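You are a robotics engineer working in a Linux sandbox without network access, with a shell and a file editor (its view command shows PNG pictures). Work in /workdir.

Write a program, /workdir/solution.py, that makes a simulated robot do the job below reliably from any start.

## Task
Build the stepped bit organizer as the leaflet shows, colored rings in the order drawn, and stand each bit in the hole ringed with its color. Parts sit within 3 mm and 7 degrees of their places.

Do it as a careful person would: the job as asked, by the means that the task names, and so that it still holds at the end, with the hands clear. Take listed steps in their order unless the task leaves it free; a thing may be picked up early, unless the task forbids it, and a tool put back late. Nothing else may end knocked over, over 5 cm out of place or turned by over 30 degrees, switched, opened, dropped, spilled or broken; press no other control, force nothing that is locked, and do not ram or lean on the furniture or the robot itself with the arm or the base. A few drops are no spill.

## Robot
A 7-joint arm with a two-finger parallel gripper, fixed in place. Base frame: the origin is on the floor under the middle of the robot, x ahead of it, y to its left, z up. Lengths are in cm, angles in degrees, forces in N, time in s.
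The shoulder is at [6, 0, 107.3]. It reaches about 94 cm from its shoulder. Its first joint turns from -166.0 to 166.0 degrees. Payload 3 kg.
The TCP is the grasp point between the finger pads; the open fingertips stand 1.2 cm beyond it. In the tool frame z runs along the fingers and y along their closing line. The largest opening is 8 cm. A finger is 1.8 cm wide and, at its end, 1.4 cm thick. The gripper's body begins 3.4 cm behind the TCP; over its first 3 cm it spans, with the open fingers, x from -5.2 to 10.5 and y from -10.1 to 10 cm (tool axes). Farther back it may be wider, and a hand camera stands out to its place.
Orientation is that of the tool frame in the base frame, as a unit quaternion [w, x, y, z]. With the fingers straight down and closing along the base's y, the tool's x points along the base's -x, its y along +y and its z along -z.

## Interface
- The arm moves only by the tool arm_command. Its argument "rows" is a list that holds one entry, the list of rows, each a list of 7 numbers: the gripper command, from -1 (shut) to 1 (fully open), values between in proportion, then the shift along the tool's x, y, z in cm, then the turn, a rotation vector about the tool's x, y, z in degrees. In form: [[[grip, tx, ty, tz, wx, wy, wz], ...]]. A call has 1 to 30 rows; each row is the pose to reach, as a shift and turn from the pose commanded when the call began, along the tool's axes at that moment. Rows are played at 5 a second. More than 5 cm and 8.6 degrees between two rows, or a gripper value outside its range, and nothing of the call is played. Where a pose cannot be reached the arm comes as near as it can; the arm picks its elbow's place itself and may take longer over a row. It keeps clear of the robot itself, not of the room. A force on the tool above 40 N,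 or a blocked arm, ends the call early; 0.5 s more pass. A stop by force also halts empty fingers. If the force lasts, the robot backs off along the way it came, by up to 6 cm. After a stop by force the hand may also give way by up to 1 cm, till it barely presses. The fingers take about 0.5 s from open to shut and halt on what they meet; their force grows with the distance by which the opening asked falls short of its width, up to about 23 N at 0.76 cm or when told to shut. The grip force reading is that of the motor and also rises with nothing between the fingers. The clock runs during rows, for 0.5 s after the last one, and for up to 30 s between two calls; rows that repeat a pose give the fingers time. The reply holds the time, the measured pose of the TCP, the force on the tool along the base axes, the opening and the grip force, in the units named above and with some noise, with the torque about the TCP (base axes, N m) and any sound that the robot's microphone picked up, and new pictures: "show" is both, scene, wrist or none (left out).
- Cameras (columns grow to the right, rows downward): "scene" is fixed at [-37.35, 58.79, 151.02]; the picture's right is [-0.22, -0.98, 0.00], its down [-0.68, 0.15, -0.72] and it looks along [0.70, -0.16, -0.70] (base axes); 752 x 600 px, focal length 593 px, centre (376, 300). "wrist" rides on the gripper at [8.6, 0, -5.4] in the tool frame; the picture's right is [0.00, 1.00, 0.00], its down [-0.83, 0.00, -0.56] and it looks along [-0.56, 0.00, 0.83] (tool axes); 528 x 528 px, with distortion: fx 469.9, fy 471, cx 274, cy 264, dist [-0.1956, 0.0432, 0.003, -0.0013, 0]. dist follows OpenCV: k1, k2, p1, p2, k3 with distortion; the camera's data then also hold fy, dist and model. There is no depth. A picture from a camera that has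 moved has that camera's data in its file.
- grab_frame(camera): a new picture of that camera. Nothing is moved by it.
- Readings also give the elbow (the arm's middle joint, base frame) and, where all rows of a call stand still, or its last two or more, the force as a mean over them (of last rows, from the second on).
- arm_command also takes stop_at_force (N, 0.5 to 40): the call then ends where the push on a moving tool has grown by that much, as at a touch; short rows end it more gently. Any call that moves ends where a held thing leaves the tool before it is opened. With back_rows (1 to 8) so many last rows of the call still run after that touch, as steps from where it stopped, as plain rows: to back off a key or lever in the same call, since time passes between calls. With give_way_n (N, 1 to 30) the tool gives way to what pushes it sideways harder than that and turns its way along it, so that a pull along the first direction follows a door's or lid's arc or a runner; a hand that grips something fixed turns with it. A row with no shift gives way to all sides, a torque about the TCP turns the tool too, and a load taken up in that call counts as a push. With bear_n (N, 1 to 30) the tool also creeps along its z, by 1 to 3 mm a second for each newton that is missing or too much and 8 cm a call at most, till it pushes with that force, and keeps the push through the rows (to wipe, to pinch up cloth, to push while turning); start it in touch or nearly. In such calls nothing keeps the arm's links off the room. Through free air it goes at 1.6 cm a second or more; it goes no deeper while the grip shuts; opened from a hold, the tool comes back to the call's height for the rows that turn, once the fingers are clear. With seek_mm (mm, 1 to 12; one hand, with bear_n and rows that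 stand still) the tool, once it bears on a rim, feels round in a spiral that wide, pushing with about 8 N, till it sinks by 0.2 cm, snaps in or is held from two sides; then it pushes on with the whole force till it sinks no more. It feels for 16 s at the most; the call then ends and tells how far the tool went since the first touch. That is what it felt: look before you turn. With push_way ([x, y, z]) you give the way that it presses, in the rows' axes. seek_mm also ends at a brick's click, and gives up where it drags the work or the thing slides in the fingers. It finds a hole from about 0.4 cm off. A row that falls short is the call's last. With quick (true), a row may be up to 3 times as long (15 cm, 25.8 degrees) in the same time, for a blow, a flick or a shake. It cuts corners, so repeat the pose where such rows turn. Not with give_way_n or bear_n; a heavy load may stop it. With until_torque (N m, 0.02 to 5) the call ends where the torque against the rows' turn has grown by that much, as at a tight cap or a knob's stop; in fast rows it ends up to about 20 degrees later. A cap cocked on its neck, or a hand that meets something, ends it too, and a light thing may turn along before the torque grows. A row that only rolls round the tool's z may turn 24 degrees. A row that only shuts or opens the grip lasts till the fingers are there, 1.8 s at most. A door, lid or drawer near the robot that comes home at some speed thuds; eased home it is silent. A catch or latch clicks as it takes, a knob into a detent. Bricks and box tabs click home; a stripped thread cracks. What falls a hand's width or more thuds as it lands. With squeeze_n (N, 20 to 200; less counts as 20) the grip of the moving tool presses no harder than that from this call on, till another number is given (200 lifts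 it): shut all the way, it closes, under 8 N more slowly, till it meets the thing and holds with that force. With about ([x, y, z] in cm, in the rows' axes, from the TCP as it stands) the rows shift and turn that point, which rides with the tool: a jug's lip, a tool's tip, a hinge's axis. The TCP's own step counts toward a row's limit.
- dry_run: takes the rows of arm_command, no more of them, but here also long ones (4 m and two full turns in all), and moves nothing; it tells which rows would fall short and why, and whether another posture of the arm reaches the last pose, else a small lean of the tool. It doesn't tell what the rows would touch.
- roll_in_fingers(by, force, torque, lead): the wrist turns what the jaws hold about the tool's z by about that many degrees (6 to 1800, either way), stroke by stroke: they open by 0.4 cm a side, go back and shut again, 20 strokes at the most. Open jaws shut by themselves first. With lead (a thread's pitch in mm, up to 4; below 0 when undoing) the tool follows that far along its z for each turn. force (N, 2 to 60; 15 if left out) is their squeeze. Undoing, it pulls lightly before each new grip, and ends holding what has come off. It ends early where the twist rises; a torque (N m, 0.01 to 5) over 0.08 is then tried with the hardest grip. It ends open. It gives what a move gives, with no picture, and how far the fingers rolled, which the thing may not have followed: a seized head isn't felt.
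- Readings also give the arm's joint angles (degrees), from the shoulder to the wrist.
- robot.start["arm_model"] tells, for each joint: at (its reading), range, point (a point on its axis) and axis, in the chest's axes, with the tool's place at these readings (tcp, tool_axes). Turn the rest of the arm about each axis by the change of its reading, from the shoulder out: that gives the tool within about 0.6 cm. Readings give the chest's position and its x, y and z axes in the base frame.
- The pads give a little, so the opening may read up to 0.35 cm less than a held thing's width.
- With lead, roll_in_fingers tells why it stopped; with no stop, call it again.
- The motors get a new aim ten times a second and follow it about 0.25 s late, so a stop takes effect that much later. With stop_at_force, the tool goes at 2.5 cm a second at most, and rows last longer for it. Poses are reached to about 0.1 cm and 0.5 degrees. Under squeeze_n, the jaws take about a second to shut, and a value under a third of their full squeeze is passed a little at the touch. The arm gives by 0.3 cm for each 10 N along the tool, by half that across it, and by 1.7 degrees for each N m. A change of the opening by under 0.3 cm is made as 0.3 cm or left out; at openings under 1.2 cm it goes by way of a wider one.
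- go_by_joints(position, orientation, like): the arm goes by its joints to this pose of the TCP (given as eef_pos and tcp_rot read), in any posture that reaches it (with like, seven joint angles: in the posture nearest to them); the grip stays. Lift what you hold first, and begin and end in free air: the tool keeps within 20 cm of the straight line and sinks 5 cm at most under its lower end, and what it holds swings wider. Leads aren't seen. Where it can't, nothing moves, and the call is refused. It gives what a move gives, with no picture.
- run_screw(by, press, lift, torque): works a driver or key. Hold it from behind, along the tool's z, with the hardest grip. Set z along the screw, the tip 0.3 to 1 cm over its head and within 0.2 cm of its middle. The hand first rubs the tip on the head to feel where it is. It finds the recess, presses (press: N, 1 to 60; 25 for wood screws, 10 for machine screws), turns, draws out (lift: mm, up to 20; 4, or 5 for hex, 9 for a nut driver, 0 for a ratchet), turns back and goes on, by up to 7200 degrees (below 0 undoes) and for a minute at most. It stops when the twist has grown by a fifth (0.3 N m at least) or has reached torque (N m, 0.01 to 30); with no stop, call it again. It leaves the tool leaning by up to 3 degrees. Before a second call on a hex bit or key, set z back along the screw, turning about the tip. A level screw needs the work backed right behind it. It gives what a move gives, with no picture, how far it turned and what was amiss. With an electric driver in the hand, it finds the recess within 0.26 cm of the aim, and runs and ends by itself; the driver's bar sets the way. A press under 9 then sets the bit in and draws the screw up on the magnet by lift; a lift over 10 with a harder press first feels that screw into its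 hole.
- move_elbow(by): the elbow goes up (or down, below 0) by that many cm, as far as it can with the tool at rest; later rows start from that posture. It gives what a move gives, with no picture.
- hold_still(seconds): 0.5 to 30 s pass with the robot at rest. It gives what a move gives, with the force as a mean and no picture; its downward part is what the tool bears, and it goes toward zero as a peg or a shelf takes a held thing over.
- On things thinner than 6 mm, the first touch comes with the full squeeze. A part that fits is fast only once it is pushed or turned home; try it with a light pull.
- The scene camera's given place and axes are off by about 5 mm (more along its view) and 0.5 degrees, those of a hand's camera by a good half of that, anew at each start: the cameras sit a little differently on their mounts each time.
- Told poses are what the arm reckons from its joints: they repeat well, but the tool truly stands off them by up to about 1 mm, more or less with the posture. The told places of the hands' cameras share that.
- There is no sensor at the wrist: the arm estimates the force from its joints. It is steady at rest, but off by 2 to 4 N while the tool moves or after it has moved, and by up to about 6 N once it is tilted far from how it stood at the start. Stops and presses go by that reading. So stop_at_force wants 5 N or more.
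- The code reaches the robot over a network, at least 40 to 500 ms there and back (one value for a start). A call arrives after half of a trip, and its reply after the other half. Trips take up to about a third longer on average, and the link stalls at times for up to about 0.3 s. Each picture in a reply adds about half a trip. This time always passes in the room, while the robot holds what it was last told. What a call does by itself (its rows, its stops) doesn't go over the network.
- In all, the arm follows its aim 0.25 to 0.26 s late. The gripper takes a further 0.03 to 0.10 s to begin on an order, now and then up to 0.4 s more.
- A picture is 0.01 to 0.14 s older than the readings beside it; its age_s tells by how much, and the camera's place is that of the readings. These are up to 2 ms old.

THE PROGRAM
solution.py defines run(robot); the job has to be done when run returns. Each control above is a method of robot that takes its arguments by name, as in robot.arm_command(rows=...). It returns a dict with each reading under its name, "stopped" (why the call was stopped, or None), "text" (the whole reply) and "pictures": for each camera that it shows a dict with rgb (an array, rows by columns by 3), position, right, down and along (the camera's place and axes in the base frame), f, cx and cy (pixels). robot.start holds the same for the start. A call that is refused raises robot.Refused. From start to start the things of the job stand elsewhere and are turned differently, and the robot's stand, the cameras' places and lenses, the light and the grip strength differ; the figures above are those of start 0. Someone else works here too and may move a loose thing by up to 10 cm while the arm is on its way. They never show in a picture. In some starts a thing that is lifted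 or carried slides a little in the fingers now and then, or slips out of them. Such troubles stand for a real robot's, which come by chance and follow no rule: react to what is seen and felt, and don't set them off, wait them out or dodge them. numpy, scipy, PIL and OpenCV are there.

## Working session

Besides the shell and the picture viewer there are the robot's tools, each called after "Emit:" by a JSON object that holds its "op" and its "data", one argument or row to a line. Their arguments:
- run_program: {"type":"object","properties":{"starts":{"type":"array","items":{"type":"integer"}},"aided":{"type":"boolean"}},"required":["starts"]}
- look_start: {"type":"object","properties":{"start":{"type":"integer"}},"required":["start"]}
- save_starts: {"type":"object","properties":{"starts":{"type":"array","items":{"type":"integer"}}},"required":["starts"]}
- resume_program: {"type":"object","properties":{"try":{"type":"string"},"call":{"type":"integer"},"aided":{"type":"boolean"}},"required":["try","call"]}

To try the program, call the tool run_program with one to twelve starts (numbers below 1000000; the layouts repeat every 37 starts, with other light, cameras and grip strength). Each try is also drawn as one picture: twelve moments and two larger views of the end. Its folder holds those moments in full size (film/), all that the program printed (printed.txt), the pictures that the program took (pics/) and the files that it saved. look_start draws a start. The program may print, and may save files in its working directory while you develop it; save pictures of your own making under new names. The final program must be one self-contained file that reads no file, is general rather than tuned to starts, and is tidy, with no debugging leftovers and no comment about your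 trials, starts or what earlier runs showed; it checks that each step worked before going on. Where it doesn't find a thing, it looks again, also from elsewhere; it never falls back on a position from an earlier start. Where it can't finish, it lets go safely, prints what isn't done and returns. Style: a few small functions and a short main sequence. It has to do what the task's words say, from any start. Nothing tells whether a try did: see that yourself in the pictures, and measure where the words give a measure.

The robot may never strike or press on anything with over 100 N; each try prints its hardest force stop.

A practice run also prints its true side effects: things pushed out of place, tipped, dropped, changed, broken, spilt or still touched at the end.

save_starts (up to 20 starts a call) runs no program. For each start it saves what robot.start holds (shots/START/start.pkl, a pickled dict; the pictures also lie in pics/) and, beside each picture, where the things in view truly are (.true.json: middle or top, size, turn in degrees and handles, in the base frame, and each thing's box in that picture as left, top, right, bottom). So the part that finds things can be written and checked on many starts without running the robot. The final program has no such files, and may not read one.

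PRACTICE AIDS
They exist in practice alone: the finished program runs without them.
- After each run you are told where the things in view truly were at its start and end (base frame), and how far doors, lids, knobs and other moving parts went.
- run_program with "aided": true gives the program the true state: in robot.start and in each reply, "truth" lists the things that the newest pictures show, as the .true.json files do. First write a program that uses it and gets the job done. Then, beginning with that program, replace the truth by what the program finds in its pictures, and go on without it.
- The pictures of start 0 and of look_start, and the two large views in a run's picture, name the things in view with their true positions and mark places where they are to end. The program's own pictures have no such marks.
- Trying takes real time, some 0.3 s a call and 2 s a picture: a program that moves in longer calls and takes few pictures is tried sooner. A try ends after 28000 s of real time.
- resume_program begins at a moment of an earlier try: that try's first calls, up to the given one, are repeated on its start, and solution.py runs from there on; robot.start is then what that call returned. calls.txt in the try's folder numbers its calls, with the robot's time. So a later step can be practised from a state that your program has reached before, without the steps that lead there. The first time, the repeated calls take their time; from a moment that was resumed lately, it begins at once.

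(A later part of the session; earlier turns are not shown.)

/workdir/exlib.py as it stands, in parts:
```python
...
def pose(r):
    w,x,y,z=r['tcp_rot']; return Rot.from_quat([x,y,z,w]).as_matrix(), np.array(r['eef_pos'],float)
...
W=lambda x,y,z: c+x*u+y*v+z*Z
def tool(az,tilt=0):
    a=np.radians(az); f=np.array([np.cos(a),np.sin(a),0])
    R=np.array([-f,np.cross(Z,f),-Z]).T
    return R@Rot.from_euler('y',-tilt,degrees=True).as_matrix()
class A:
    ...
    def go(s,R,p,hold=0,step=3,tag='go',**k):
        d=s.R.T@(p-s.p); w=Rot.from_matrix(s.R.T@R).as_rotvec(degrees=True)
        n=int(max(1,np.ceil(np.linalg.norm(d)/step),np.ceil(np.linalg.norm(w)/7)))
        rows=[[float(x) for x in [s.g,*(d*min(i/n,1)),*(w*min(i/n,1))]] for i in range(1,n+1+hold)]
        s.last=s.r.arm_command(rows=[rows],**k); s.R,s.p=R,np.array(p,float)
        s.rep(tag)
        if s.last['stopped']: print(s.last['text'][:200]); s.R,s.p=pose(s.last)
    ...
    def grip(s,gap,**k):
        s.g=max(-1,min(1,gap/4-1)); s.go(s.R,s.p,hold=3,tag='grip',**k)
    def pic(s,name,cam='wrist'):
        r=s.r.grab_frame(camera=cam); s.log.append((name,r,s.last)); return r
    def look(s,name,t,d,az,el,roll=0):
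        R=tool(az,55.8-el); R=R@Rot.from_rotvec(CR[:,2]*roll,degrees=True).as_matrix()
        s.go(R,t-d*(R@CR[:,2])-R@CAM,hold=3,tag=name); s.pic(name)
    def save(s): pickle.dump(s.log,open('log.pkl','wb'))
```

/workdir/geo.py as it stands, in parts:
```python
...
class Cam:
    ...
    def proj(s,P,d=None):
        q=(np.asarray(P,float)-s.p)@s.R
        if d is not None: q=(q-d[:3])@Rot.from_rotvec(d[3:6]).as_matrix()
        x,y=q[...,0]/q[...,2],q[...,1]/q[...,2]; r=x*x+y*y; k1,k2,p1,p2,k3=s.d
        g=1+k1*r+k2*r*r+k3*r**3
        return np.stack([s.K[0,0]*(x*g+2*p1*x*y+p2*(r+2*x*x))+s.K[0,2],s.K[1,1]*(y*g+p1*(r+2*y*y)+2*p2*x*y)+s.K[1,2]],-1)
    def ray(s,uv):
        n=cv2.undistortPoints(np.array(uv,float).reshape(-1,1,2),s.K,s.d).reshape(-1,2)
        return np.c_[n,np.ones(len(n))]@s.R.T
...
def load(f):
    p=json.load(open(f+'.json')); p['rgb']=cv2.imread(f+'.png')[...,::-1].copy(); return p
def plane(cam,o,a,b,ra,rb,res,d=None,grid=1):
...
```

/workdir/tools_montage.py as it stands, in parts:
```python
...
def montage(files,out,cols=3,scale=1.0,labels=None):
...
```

```bash
cd /workdir; cat exlib.py - > solution.py <<'E'
def run(robot):
    a=A(robot)
    T=lambda x,y,z: W(x+.04,y+.01,z-.03)
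    R=tool(45)
    def down(z,tag,f=8):
        p=a.p.copy(); p[2]=z; a.go(a.R,p,step=.3,stop_at_force=f,tag=tag); print('   z',a.last['eef_pos'])
    def up(z,tag='up',**k):
        p=a.p.copy(); p[2]=z; a.go(a.R,p,tag=tag,**k)
    for s in (-1,1):
        a.g=-.1
        a.go(R,T(s*18.5,3.6,92),hold=2); a.go(R,T(s*18.5,3.6,86),hold=2); a.pic('side_pre%d'%s)
        a.go(R,T(s*18.5,3.6,80.2),hold=2,step=1.5)
        a.grip(0); a.pic('side_grip%d'%s)
        up(84,step=1); up(90,hold=2); a.pic('side_up%d'%s)
        if s<0:
            a.go(tool(80),np.array([10,53,105.])); a.go(tool(80),np.array([-8,53,122.]),hold=2); a.pic('side_show','scene')
            a.go(tool(170),np.array([-8,53,122.]),hold=2); a.pic('side_show2','scene')
            a.go(R,T(s*18.5,3.6,95))
        a.go(R,T(s*11.9,6.6,90)); a.go(R,T(s*11.9,6.6,83.9),hold=3); a.pic('side_hover%d'%s)
        down(81,'ins'); a.pic('side_in%d'%s)
        a.grip(3.2); a.pic('side_open%d'%s); up(92)
    a.look('built',W(0,3,78),35,45,65)
    for n,(x,y,z,yaw),row in ((5,(-34.0,-1.8,77.5,45.45),0),(4,(-44.13,-3.98,76,41.7),1),(3,(-24.2,0,77.5,45),2)):
        a.g=.25; Rr=tool(yaw)
        a.go(Rr,T(x,y,95)); a.go(Rr,T(x,y,z+5),hold=2); a.pic('rail_pre%d'%n)
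        a.go(Rr,T(x,y,z-.5),hold=2,step=1.5); a.grip(0); a.pic('rail_grip%d'%n)
        up(92,hold=2); a.pic('rail_up%d'%n)
        Rr=tool(-45); top=78.7+2.4*row+2
        a.go(Rr,T(0,3+4.6*(row-1),92)); a.go(Rr,T(0,3+4.6*(row-1),top+1.6),hold=3); a.pic('rail_hover%d'%n)
        down(top-1.5,'ins'); a.pic('rail_in%d'%n)
        a.grip(4.4); up(95)
    a.look('built2',W(0,3,82),35,45,65)
    for n,(i,j,z),(x,row) in (('white',(0,2,80.1),(-6.4,2)),('yellow',(2,3,80.1),(0,2)),('teal',(1,1,80.2),(6.4,2)),('brown',(1,3,80.2),(-7.8,1))):
        a.g=-.1; bx,by=30+5*(i-1),-.25+5.5*(j-1.5)
        a.go(R,T(bx,by,95)); a.go(R,T(bx,by,z+4),hold=2); a.pic('bit_pre'+n)
        a.go(R,T(bx,by,z),hold=2,step=1.5); a.grip(0); a.pic('bit_grip'+n)
        up(z+3,step=1,hold=2); a.pic('bit_lift'+n); up(95)
        top=78.7+2.4*row+2; L=z-75.9
        a.go(R,T(x,3+4.6*(row-1),95)); a.go(R,T(x,3+4.6*(row-1),top+L+.5),hold=3); a.pic('bit_hover'+n)
        down(top+L-2.3,'ins',6); a.pic('bit_in'+n)
        a.grip(3.4); a.pic('bit_open'+n); up(96)
    a.look('built3',W(0,3,82),30,45,50); a.pic('end','scene')
    a.save()
E
```

```text
(no output)
```

Emit:
{"op": "run_program", "data": {
  "starts": [0],
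  "aided": true
}}

```text
start 0: the program ran to its end; ended at 214 s after 160 calls; force stops 1, the hardest at 40 N; side effects: none; picture: runs/007_start0/film.png
truly, at the start (base frame, cm): stepped side middle [30.5, 59.5, 78.6], turned -45.0 degrees; stepped side middle [56.6, 33.3, 78.6], turned -45.0 degrees; pink cone stone middle [66.5, 26.9, 78.7], turned -45.0 degrees; green barrel stone middle [62.2, 15.6, 78.5], turned -45.0 degrees; orange bullet stone middle [66.8, 34.3, 78.7], turned -45.0 degrees; blue wheel stone middle [55.2, 22.7, 78.1], turned -45.0 degrees; grey cup stone middle [66.1, 19.5, 78.3], turned -45.0 degrees; five hole rail middle [18.2, 69.2, 76.5], turned 45.0 degrees; brown coarse drum middle [70.4, 30.8, 78.4], turned -45.0 degrees; black fine drum middle [59.0, 26.6, 78.3], turned -45.0 degrees; red flap sander middle [70.0, 23.4, 78.1], turned -45.0 degrees; purple abrasive buff middle [58.7, 19.1, 78.2], turned -45.0 degrees; four hole rail middle [9.5, 74.7, 75.0], turned 42.0 degrees; white felt bob middle [62.9, 30.4, 78.3], turned -45.0 degrees; yellow cotton mop middle [73.9, 27.3, 78.2], turned -45.0 degrees; teal rubber point middle [62.6, 23.0, 78.8], turned -45.0 degrees
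truly, at the end (base frame, cm): stepped side middle [37.3, 56.9, 80.4], turned -45.0 degrees; stepped side middle [54.1, 40.1, 80.4], turned -45.0 degrees; pink cone stone middle [66.5, 26.9, 78.7], turned -45.0 degrees; green barrel stone middle [62.2, 15.6, 78.5], turned -45.0 degrees; orange bullet stone middle [66.8, 34.3, 78.7], turned -45.0 degrees; blue wheel stone middle [55.2, 22.7, 78.1], turned -45.0 degrees; grey cup stone middle [66.1, 19.5, 78.3], turned -45.0 degrees; five hole rail middle [42.4, 45.3, 79.6], turned -45.0 degrees; brown coarse drum middle [40.2, 54.0, 83.9], turned -45.0 degrees; black fine drum middle [59.0, 26.6, 78.3], turned -45.0 degrees; red flap sander middle [70.0, 23.4, 78.1], turned -45.0 degrees; purple abrasive buff middle [58.7, 19.1, 78.2], turned -45.0 degrees; four hole rail middle [45.7, 48.5, 82.0], turned -45.0 degrees; white felt bob middle [44.4, 56.3, 86.1], turned -45.0 degrees; yellow cotton mop middle [49.0, 51.8, 86.0], turned -45.0 degrees; teal rubber point middle [53.5, 47.1, 86.7], turned -45.0 degrees
.03] None F [0.4, -0.6, -0.8] [0.11, 0.02, 0.14] gap 1.2 23.3 []
ins t 186.7 err [0.03 0.04 0.54] [ 0.    0.   -0.03] stopped in row 10: the force on the tool changed by as much as was asked; the commanded pose now lies on the row's line, as far along as the tool got F [2.5, -0.9, -0.2] [0.15, 0.1, 0.16] gap 1.2 22.9 []
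time_s: 186.7
eef_pos: [53.51, 47.27, 88.04]
tcp_rot: [0.0, -0.383, 0.924, 0.0]
ft_force: [2.5, -0.9, -0.2]
wrist_torque: [0.15, 0.1, 0.16]
finger_gap: 1.2
finger_force: 22.9
joint angles: [34.2, 34.6
   z [53.51, 47.27, 88.04]
grip t 188.3 err [0. 0. 0.] [0. 0. 0.] None F [2.2, -0.9, -0.3] [0.14, 0.09, 0.17] gap 3.4 0.0 []
up t 189.7 err [ 0.02 -0.07 -0.06] [0. 0. 0.] None F [0.5, -0.7, 1.5] [0.11, 0.05, 0.02] gap 3.4 0.0 []
go t 191.8 err [-0.06  0.07 -0.05] [-0.19  0.17 -0.03] None F [0.8, 0.3, -0.2] [-0.01, -0.07, -0.01] gap 3.72 0.1 []
go t 193.6 err [ 0.02 -0.06 -0.06] [ 0.    0.   -0.03] None F [0.0, -1.5, -1.5] [0.18, -0.2, 0.12] gap 3.72 0.0 []
go t 195.3 err [-0.02 -0.    0.  ] [ 0.    0.   -0.03] None F [1.4, -0.7, 0.5] [0.03, -0.03, 0.15] gap 3.72 0.1 []
grip t 196.9 err [-0.02 -0.01  0.01] [ 0.    0.   -0.03] None F [1.9, -0.3, 1.0] [-0.01, 0.03, 0.14] gap 1.44 23.4 []
up t 198.8 err [-0.05 -0.08 -0.01] [ 0.    0.   -0.03] None F [1.2, 0.4, -0.5] [-0.03, 0.03, 0.05] gap 1.44 22.7 []
up t 200.4 err [-0.09 -0.07 -0.1 ] [-0.04  0.11 -0.03] None F [0.5, 0.6, -0.3] [-0.12, 0.04, 0.08] gap 1.44 23.2 []
go t 203.6 err [-0.05 -0.02 -0.04] [ 0.    0.   -0.03] None F [1.1, 0.0, 0.4] [0.09, -0.05, -0.01] gap 1.44 22.8 []
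go t 205.3 err [-0.03 -0.04  0.  ] [ 0.    0.   -0.03] None F [1.4, -2.3, -0.5] [0.38, 0.04, 0.15] gap 1.44 22.8 []
ins t 208.0 err [-0.02  0.02  0.58] [ 0.    0.   -0.03] stopped in row 10: the force on the tool changed by as much as was asked; the commanded pose now lies on the row's line, as far along as the tool got F [0.5, -1.9, 1.2] [0.15, 0.05, 0.1] gap 1.44 22.8 []
time_s: 208.0
eef_pos: [40.17, 54.04, 85.68]
tcp_rot: [0.0, -0.383, 0.924, 0.0]
ft_force: [0.5, -1.9, 1.2]
wrist_torque: [0.15, 0.05, 0.1]
finger_gap: 1.44
finger_force: 22.8
joint angles: [43.0, 32.8
   z [40.17, 54.04, 85.68]
grip t 209.7 err [ 0.   -0.01  0.  ] [0. 0. 0.] None F [0.3, -2.0, 0.8] [0.14, 0.05, 0.1] gap 3.44 0.0 []
up t 211.2 err [-0.04 -0.07 -0.03] [0. 0. 0.] None F [0.5, -0.1, -0.1] [0.04, -0.1, 0.06] gap 3.44 0.0 []
built3 t 213.3 err [-0.04 -0.07 -0.01] [ 0.04 -0.01 -0.12] None F [2.6, -0.7, -0.6] [0.22, 0.19, 0.07] gap 3.44 0.1 []
```

```bash
cd /workdir; grep -E "^(ins|grip|   z)|stopped" runs/007_start0/printed.txt | sed 's/; the commanded pose.*tool got//' | cut -c1-210 | head -44; python3 - <<'E'
from geo import *; from tools_bright import *; from tools_montage import *
L={n:r for n,r,l in pickle.load(open('runs/007_start0/log.pkl','rb'))}
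ns=['side_pre-1','side_up-1','side_hover-1','side_in-1','rail_grip5','rail_hover5','rail_hover3','bit_gripwhite','bit_hoverwhite','bit_hoverteal','bit_hoverbrown','built3']
montage([br(L[n]['pictures']['wrist']['rgb'][...,::-1],True) for n in ns],'tmp/m.png',4,.92,ns)
montage([br(L[n]['pictures']['scene']['rgb'][170:420,180:430,::-1]) for n in ('side_show','side_show2')],'tmp/m2.png',2,2.4)
E
```

```text
grip t 10.1 err [ 0.01 -0.01 -0.03] [-0.02 -0.26 -0.03] None F [0.8, -1.6, 2.4] [0.22, -0.01, 0.08] gap 1.16 23.1 []
ins t 32.0 err [0.05 0.06 0.97] [-0.11 -0.04 -0.03] stopped in row 8: the force on the tool changed by as much as was asked F [2.3, -1.8, 0.5] [0.17, 0.2, 0.18] gap 1.16 23.1 []
   z [39.89, 59.52, 81.97]
grip t 33.7 err [0.   0.   0.01] [0. 0. 0.] None F [2.1, -1.7, 0.0] [0.15, 0.19, 0.17] gap 3.16 0.0 []
grip t 43.3 err [-0.1  -0.08  0.07] [ 0.17  0.19 -0.03] None F [0.0, -0.6, 2.0] [0.11, -0.1, 0.09] gap 1.16 22.8 []
ins t 51.1 err [-0.07 -0.03  2.14] [ 0.17  0.19 -0.03] stopped in row 4: the force on the tool changed by as much as was asked F [1.6, -1.1, 0.5] [0.21, 0.22, 0.11] gap 1.16 23.0 []
   z [56.6, 42.6, 83.14]
grip t 52.8 err [0. 0. 0.] [0. 0. 0.] None F [2.0, -0.6, 0.3] [0.21, 0.23, 0.1] gap 3.16 0.1 []
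grip t 65.3 err [0.02 0.04 0.07] [ 0.09 -0.21  0.27] None F [-0.1, 0.3, 0.4] [-0.03, -0.04, 0.09] gap 3.2 23.1 []
ins t 75.5 err [-0.01 -0.02  0.95] [-0.08  0.41 -0.23] stopped in row 10: the force on the tool changed by as much as was asked F [2.0, 0.9, 0.6] [-0.12, 0.23, 0.19] gap 3.2 22.8 []
   z [42.44, 45.23, 80.15]
grip t 77.2 err [0. 0. 0.] [0. 0. 0.] None F [1.9, 1.0, 0.1] [-0.07, 0.22, 0.16] gap 4.4 0.1 []
grip t 88.0 err [ 0.16  0.15 -0.25] [ 0.26 -0.03  0.33] None F [1.8, 0.8, 1.5] [-0.12, 0.15, 0.08] gap 3.2 23.1 []
ins t 98.0 err [ 0.05 -0.04  1.54] [-0.11  0.04  0.18] stopped in row 8: the force on the tool changed by as much as was asked F [1.1, -2.1, 0.0] [0.1, 0.1, 0.09] gap 3.2 22.8 []
   z [45.76, 48.46, 83.14]
grip t 99.9 err [0.   0.01 0.01] [0. 0. 0.] None F [0.6, -1.3, 0.7] [0.1, 0.11, 0.1] gap 4.36 0.1 []
grip t 109.4 err [-0.    0.03 -0.06] [ 0.51 -0.04 -0.03] stopped in row 1: the force on the tool passed its limit at 40 N (the readings are from after the stop); the commanded pose is now the measured one F [1.
ins t 119.0 err [0.01 0.04 1.76] [-0.11  0.04 -0.08] stopped in row 8: the force on the tool changed by as much as was asked F [1.4, -1.7, -0.7] [-0.03, 0.12, 0.06] gap 3.2 23.3 []
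   z [48.97, 51.79, 85.76]
grip t 120.7 err [ 0.    0.   -0.01] [0. 0. 0.] None F [1.9, -1.1, -0.7] [0.06, 0.18, 0.08] gap 4.4 0.0 []
grip t 133.7 err [ 0.04 -0.02 -0.01] [ 0.11  0.04 -0.18] None F [-0.1, -0.2, 0.8] [0.05, -0.08, 0.22] gap 1.92 22.7 []
ins t 144.3 err [0.06 0.   0.58] [ 0.11  0.04 -0.18] stopped in row 10: the force on the tool changed by as much as was asked F [1.3, -0.4, 1.0] [0.05, -0.03, 0.08] gap 1.92 23.5 []
   z [44.49, 56.28, 87.98]
grip t 146.0 err [0. 0. 0.] [0. 0. 0.] None F [1.1, -0.3, 0.3] [0.05, -0.07, 0.08] gap 3.4 0.0 []
grip t 155.8 err [-0.17 -0.12 -0.08] [-0.04  0.11  0.23] None F [-0.3, 0.1, 0.6] [0.13, -0.15, 0.15] gap 2.28 22.8 []
ins t 165.5 err [-0.07 -0.02  1.96] [-0.04  0.11  0.23] stopped in row 5: the force on the tool changed by as much as was asked F [1.7, -0.1, 2.0] [0.05, 0.18, 0.16] gap 2.28 22.6 []
   z [48.89, 51.73, 89.36]
grip t 167.2 err [0.   0.   0.01] [0. 0. 0.] None F [2.1, 0.1, 1.7] [0.06, 0.17, 0.16] gap 3.4 0.0 []
grip t 176.6 err [ 0.    0.03 -0.04] [ 0.    0.   -0.03] None F [-0.8, -0.6, 0.6] [-0.04, -0.04, 0.15] gap 1.2 23.1 []
ins t 186.7 err [0.03 0.04 0.54] [ 0.    0.   -0.03] stopped in row 10: the force on the tool changed by as much as was asked F [2.5, -0.9, -0.2] [0.15, 0.1, 0.16] gap 1.2 22.9 []
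   z [53.51, 47.27, 88.04]
grip t 188.3 err [0. 0. 0.] [0. 0. 0.] None F [2.2, -0.9, -0.3] [0.14, 0.09, 0.17] gap 3.4 0.0 []
grip t 196.9 err [-0.02 -0.01  0.01] [ 0.    0.   -0.03] None F [1.9, -0.3, 1.0] [-0.01, 0.03, 0.14] gap 1.44 23.4 []
ins t 208.0 err [-0.02  0.02  0.58] [ 0.    0.   -0.03] stopped in row 10: the force on the tool changed by as much as was asked F [0.5, -1.9, 1.2] [0.15, 0.05, 0.1] gap 1.44 22.8 []
   z [40.17, 54.04, 85.68]
grip t 209.7 err [ 0.   -0.01  0.  ] [0. 0. 0.] None F [0.3, -2.0, 0.8] [0.14, 0.05, 0.1] gap 3.44 0.0 []
```

View /workdir/tmp/m.png

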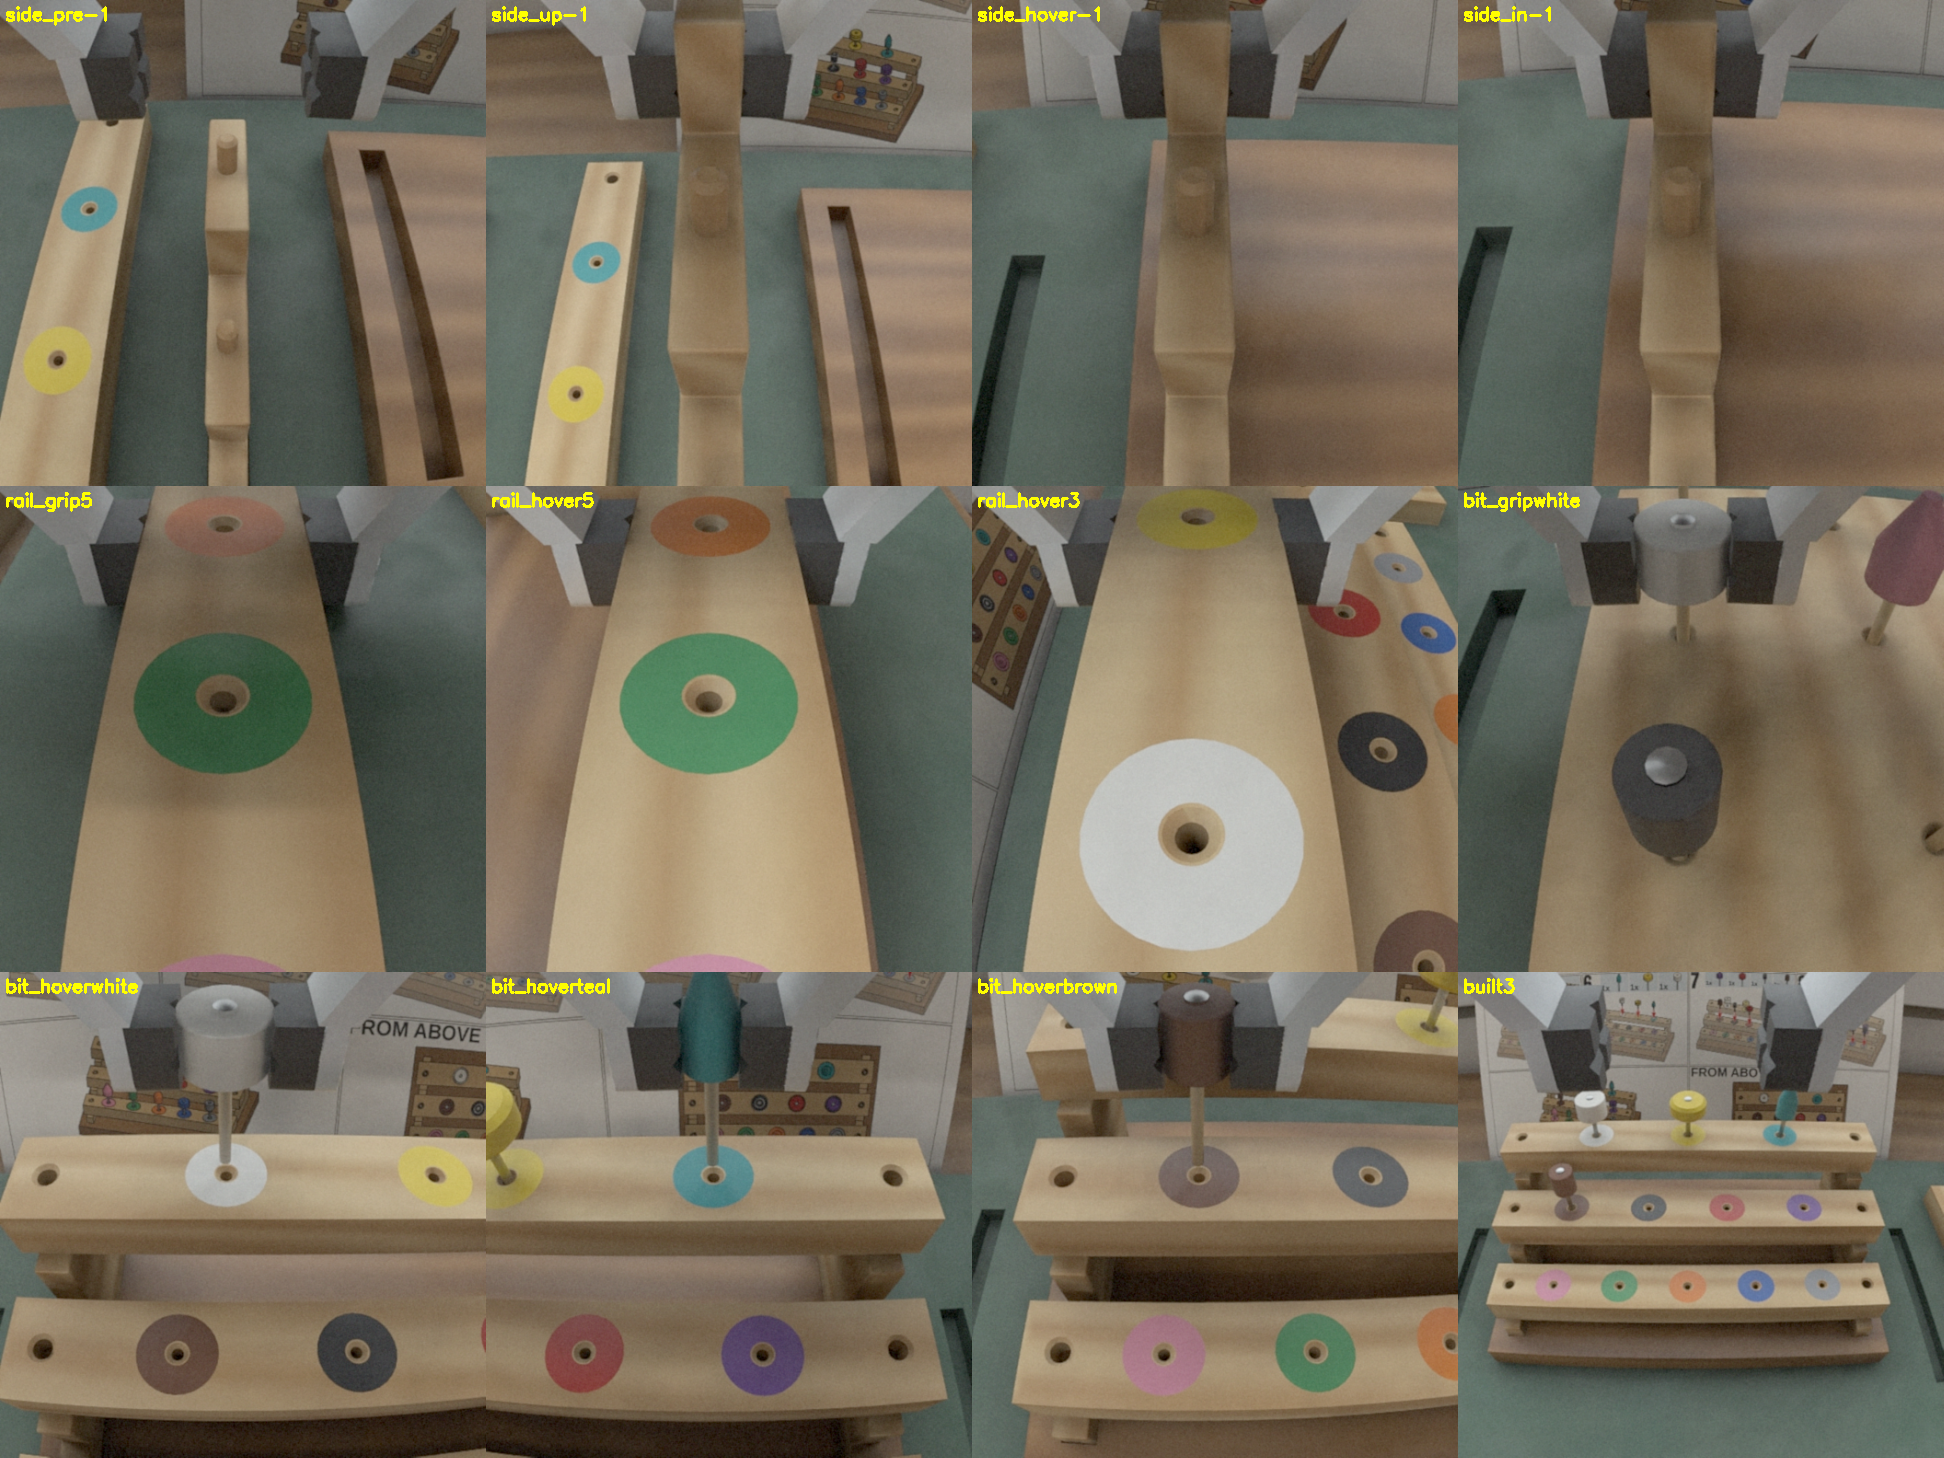

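View /workdir/tmp/m2.png

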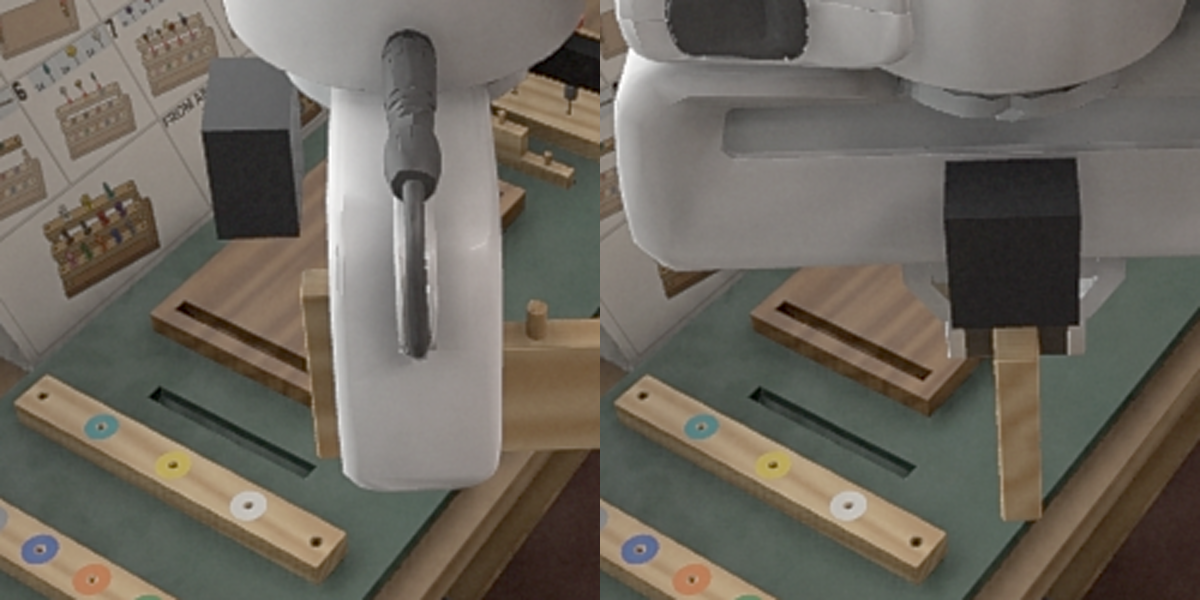

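```bash
cd /workdir; grep -n -B4 -A9 "passed its limit" runs/007_start0/printed.txt | cut -c1-330; grep -B3 -A2 "t 88.0\|t 155.8" runs/007_start0/printed.txt | cut -c1-200; python3 - <<'E'
from geo import *; from tools_bright import *; from tools_montage import *
LL=pickle.load(open('runs/007_start0/log.pkl','rb'))
L={n:r for n,r,l in LL}
for n,r,l in LL:
    if n in('rail_grip4','bit_gripyellow','rail_grip3'): print(n,l['joint angles'],l['eef_pos'],l['elbow'])
ns=['rail_pre3','rail_grip3','bit_inyellow','side_in1']
montage([br(L[n]['pictures']['wrist']['rgb'][...,::-1],True) for n in ns],'tmp/m.png',4,.8,ns)
E
sed -n 1,6p runs/007_start0/calls.txt | cut -c1-200
```

```text
83-up t 101.5 err [-0.1   0.12  0.09] [ 0.23 -0.34 -0.  ] None F [1.6, -1.4, -0.2] [0.08, 0.14, -0.05] gap 4.36 0.1 []
84-go t 104.7 err [-0.    0.15 -0.15] [0.57 0.11 0.33] None F [0.5, 0.6, -0.2] [0.05, -0.06, 0.08] gap 4.96 0.0 []
85-go t 106.6 err [-0.06  0.09 -0.11] [ 0.51 -0.04 -0.03] None F [-0.5, -0.2, 0.1] [-0.01, -0.18, 0.08] gap 4.96 0.1 []
86-go t 108.5 err [ 0.02  0.02 -0.09] [ 0.51 -0.04 -0.03] None F [0.0, -0.8, 1.8] [0.2, -0.08, 0.16] gap 4.96 0.1 []
87:grip t 109.4 err [-0.    0.03 -0.06] [ 0.51 -0.04 -0.03] stopped in row 1: the force on the tool passed its limit at 40 N (the readings are from after the stop); the commanded pose is now the measured one F [1.0, -1.3, 0.0] [0.2, 0.03, 0.1] gap 3.2 23.3 []
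88-time_s: 109.4
89-eef_pos: [26.47, 63.52, 76.91]
90-tcp_rot: [0.002, -0.383, 0.924, -0.004]
91-ft_force: [1.0, -1.3, 0.0]
92-mean force: [-0.16, -1.3, 3.44]
93-wrist_torque: [0.2, 0.03, 0.1]
94-finger_gap: 3.2
95-finger_fo
96-up t 111.7 err [ 0.03 -0.05 -0.01] [0. 0. 0.] None F [-0.5, 1.6, 0.0] [-0.05, -0.14, -0.08] gap 3.2 23.0 []
go t 82.5 err [ 0.02  0.14 -0.27] [ 0.26 -0.03  0.33] None F [1.1, -1.0, 1.1] [0.19, 0.07, 0.13] gap 5.0 0.0 []
go t 84.5 err [ 0.11  0.17 -0.24] [0.36 0.02 0.23] None F [3.1, 0.9, -0.4] [-0.03, 0.23, 0.04] gap 5.0 0.1 []
go t 86.4 err [ 0.17  0.16 -0.25] [ 0.26 -0.03  0.33] None F [1.4, 1.9, 2.0] [-0.16, 0.08, 0.06] gap 5.0 0.1 []
grip t 88.0 err [ 0.16  0.15 -0.25] [ 0.26 -0.03  0.33] None F [1.8, 0.8, 1.5] [-0.12, 0.15, 0.08] gap 3.2 23.1 []
up t 90.3 err [ 0.02  0.18 -0.29] [ 0.26 -0.03  0.33] None F [0.9, -0.1, -1.7] [-0.01, 0.02, -0.01] gap 3.2 23.0 []
go t 94.0 err [-0.03  0.07 -0.04] [-0.13 -0.32 -0.08] None F [1.2, -1.0, -1.4] [0.06, 0.2, 0.06] gap 3.2 23.3 []
--
go t 150.7 err [-0.15 -0.15 -0.1 ] [-0.04  0.11  0.08] None F [1.2, 0.6, 0.0] [-0.07, 0.06, -0.02] gap 3.72 0.0 []
go t 152.5 err [-0.17 -0.11 -0.12] [-0.04  0.11  0.23] None F [-0.3, -0.4, 2.5] [0.13, -0.08, 0.07] gap 3.72 0.0 []
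go t 154.2 err [-0.17 -0.12 -0.09] [-0.04  0.11  0.23] None F [-0.4, 0.3, 0.4] [0.11, -0.17, 0.15] gap 3.72 0.0 []
grip t 155.8 err [-0.17 -0.12 -0.08] [-0.04  0.11  0.23] None F [-0.3, 0.1, 0.6] [0.13, -0.15, 0.15] gap 2.28 22.8 []
up t 157.7 err [-0.16 -0.1  -0.1 ] [-0.04  0.11  0.23] None F [0.9, -0.5, 0.1] [0.01, 0.04, -0.06] gap 2.28 22.8 []
up t 159.3 err [-0.15 -0.1  -0.18] [-0.04  0.11  0.23] None F [0.5, 0.1, -1.8] [0.09, 0.0, -0.03] gap 2.28 23.3 []
rail_grip4 [73.7, 64.5, 20.0, 67.8, -23.5, 51.7, 56.4] [9.73, 74.92, 75.22] [12.2, 31.43, 113.91]
rail_grip3 [56.0, 47.8, 17.7, 96.7, -21.7, 39.2, 40.2] [26.47, 63.52, 76.91] [19.91, 25.21, 122.69]
bit_gripyellow [18.1, 52.6, 4.9, 79.0, -5.3, 48.6, -20.3] [73.82, 27.17, 79.99] [34.4, 10.0, 119.89]
1 5.2 s arm_command
2 6.6 s arm_command
3 6.7 s grab_frame
4 8.5 s arm_command
5 10.1 s arm_command
6 10.1 s grab_frame
```

View /workdir/tmp/m.png

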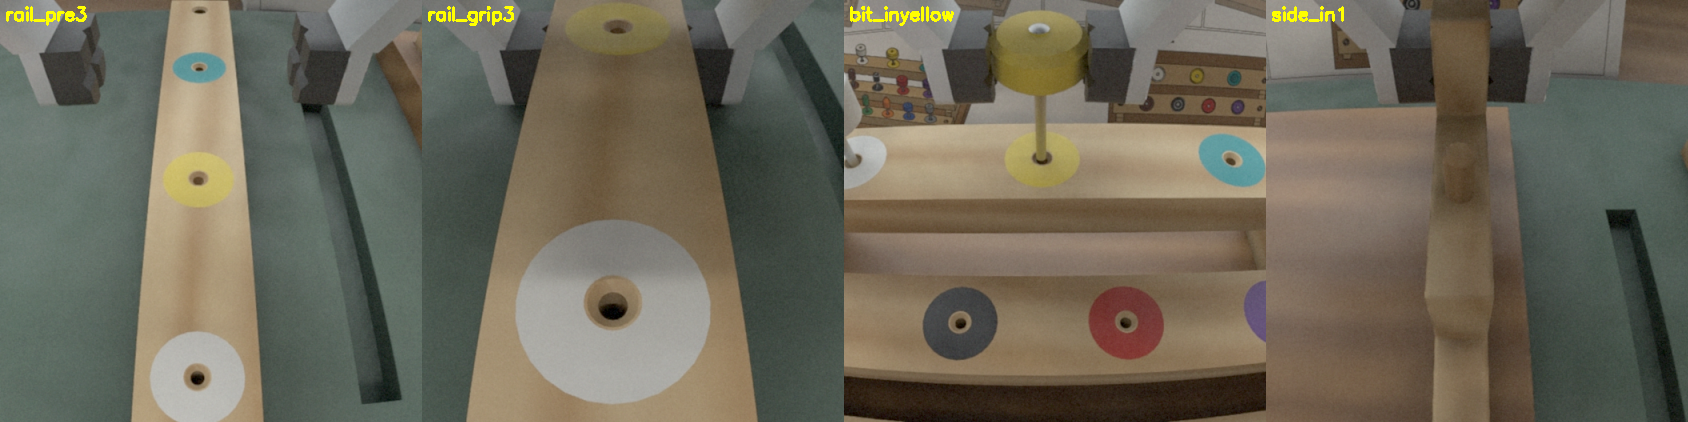

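```bash
cd /workdir; python3 - <<'E'
from geo import *; from exlib import *; from tools_montage import *
LL=pickle.load(open('runs/006_start0/log.pkl','rb')); L={n:(r,l) for n,r,l in LL}
def box(c,h,R=np.eye(3)):
    import itertools
    V=np.array(list(itertools.product([-1,1],repeat=3)))
    return [(np.array(c)+R@(a*h),np.array(c)+R@(b*h)) for a in V for b in V if np.abs(a-b).sum()==2 and (a<=b).all()]
B=box((-3.9,0,-7.3),(1.3,1.3,2.2))+box(np.array([8.6,0,-5.4])-1.25*CR[:,2],(1.25,1.25,1.25),CR)+box((0,0,-7),(2,10,3.3))+box((0,2.7,.3),(.9,.7,.9))
ims=[]
for n in ('hand170','hand125','hand80','hand35'):
    r,l=L[n]; cm=Cam(r['pictures']['scene']); R,p=pose(l)
    o=cm.proj(p+R@[0,0,-5]).astype(int)-[190,130]
    im=cv2.resize((255*(cm.rgb[o[1]:o[1]+260,o[0]:o[0]+380,::-1]/255)**.55).astype(np.uint8),None,fx=2,fy=2,interpolation=cv2.INTER_CUBIC)
    for a,b in B:
        q=(cm.proj(np.array([p+R@a,p+R@b]))-o)*2+.5; cv2.line(im,tuple(q[0].astype(int)),tuple(q[1].astype(int)),(0,255,0),1)
    ims.append(im)
montage(ims,'tmp/m.png',2)
# leaflet corners by triangulation
def tri(obs):
    A=[];b=[]
    for cm,uv in obs:
        r=cm.ray([uv])[0]; r/=np.linalg.norm(r); M=np.eye(3)-np.outer(r,r); A.append(M); b.append(M@cm.p)
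    P=np.linalg.lstsq(np.vstack(A),np.concatenate(b),rcond=None)[0]; return np.array([(P-c)@u,(P-c)@v,P[2]])
s=Cam(load('runs/005_start0/pics/000_scene')); w=Cam(load('runs/005_start0/pics/001_wrist'))
print(tri([(s,(91,174)),(w,(461,386))]),tri([(s,(264,79)),(w,(92,385))]),tri([(s,(193,322)),(w,(452,134))]))
ims=[]
for i in (3,21,5,32):
    d=pickle.load(open(f'shots/{i}/start.pkl','rb')); t=[x for x in json.load(open(f'shots/{i}/pics/000_scene.true.json'))['things'] if 'side' in x['name']]
    cc=(np.array(t[0]['centre'])+t[1]['centre'])/2; uu=np.array(t[1]['centre'])-t[0]['centre']; uu/=np.linalg.norm(uu); cc[2]=74
    ims.append(plane(Cam(d['pictures']['scene']),cc,uu,np.cross(Z,uu),(-80,80),(-30,45),.2,grid=10))
montage(ims,'tmp/m2.png',2)
E
```

```text
[-21.964  32.451 100.277] [22.307 34.933 98.963] [-21.856  17.338  74.643]
```

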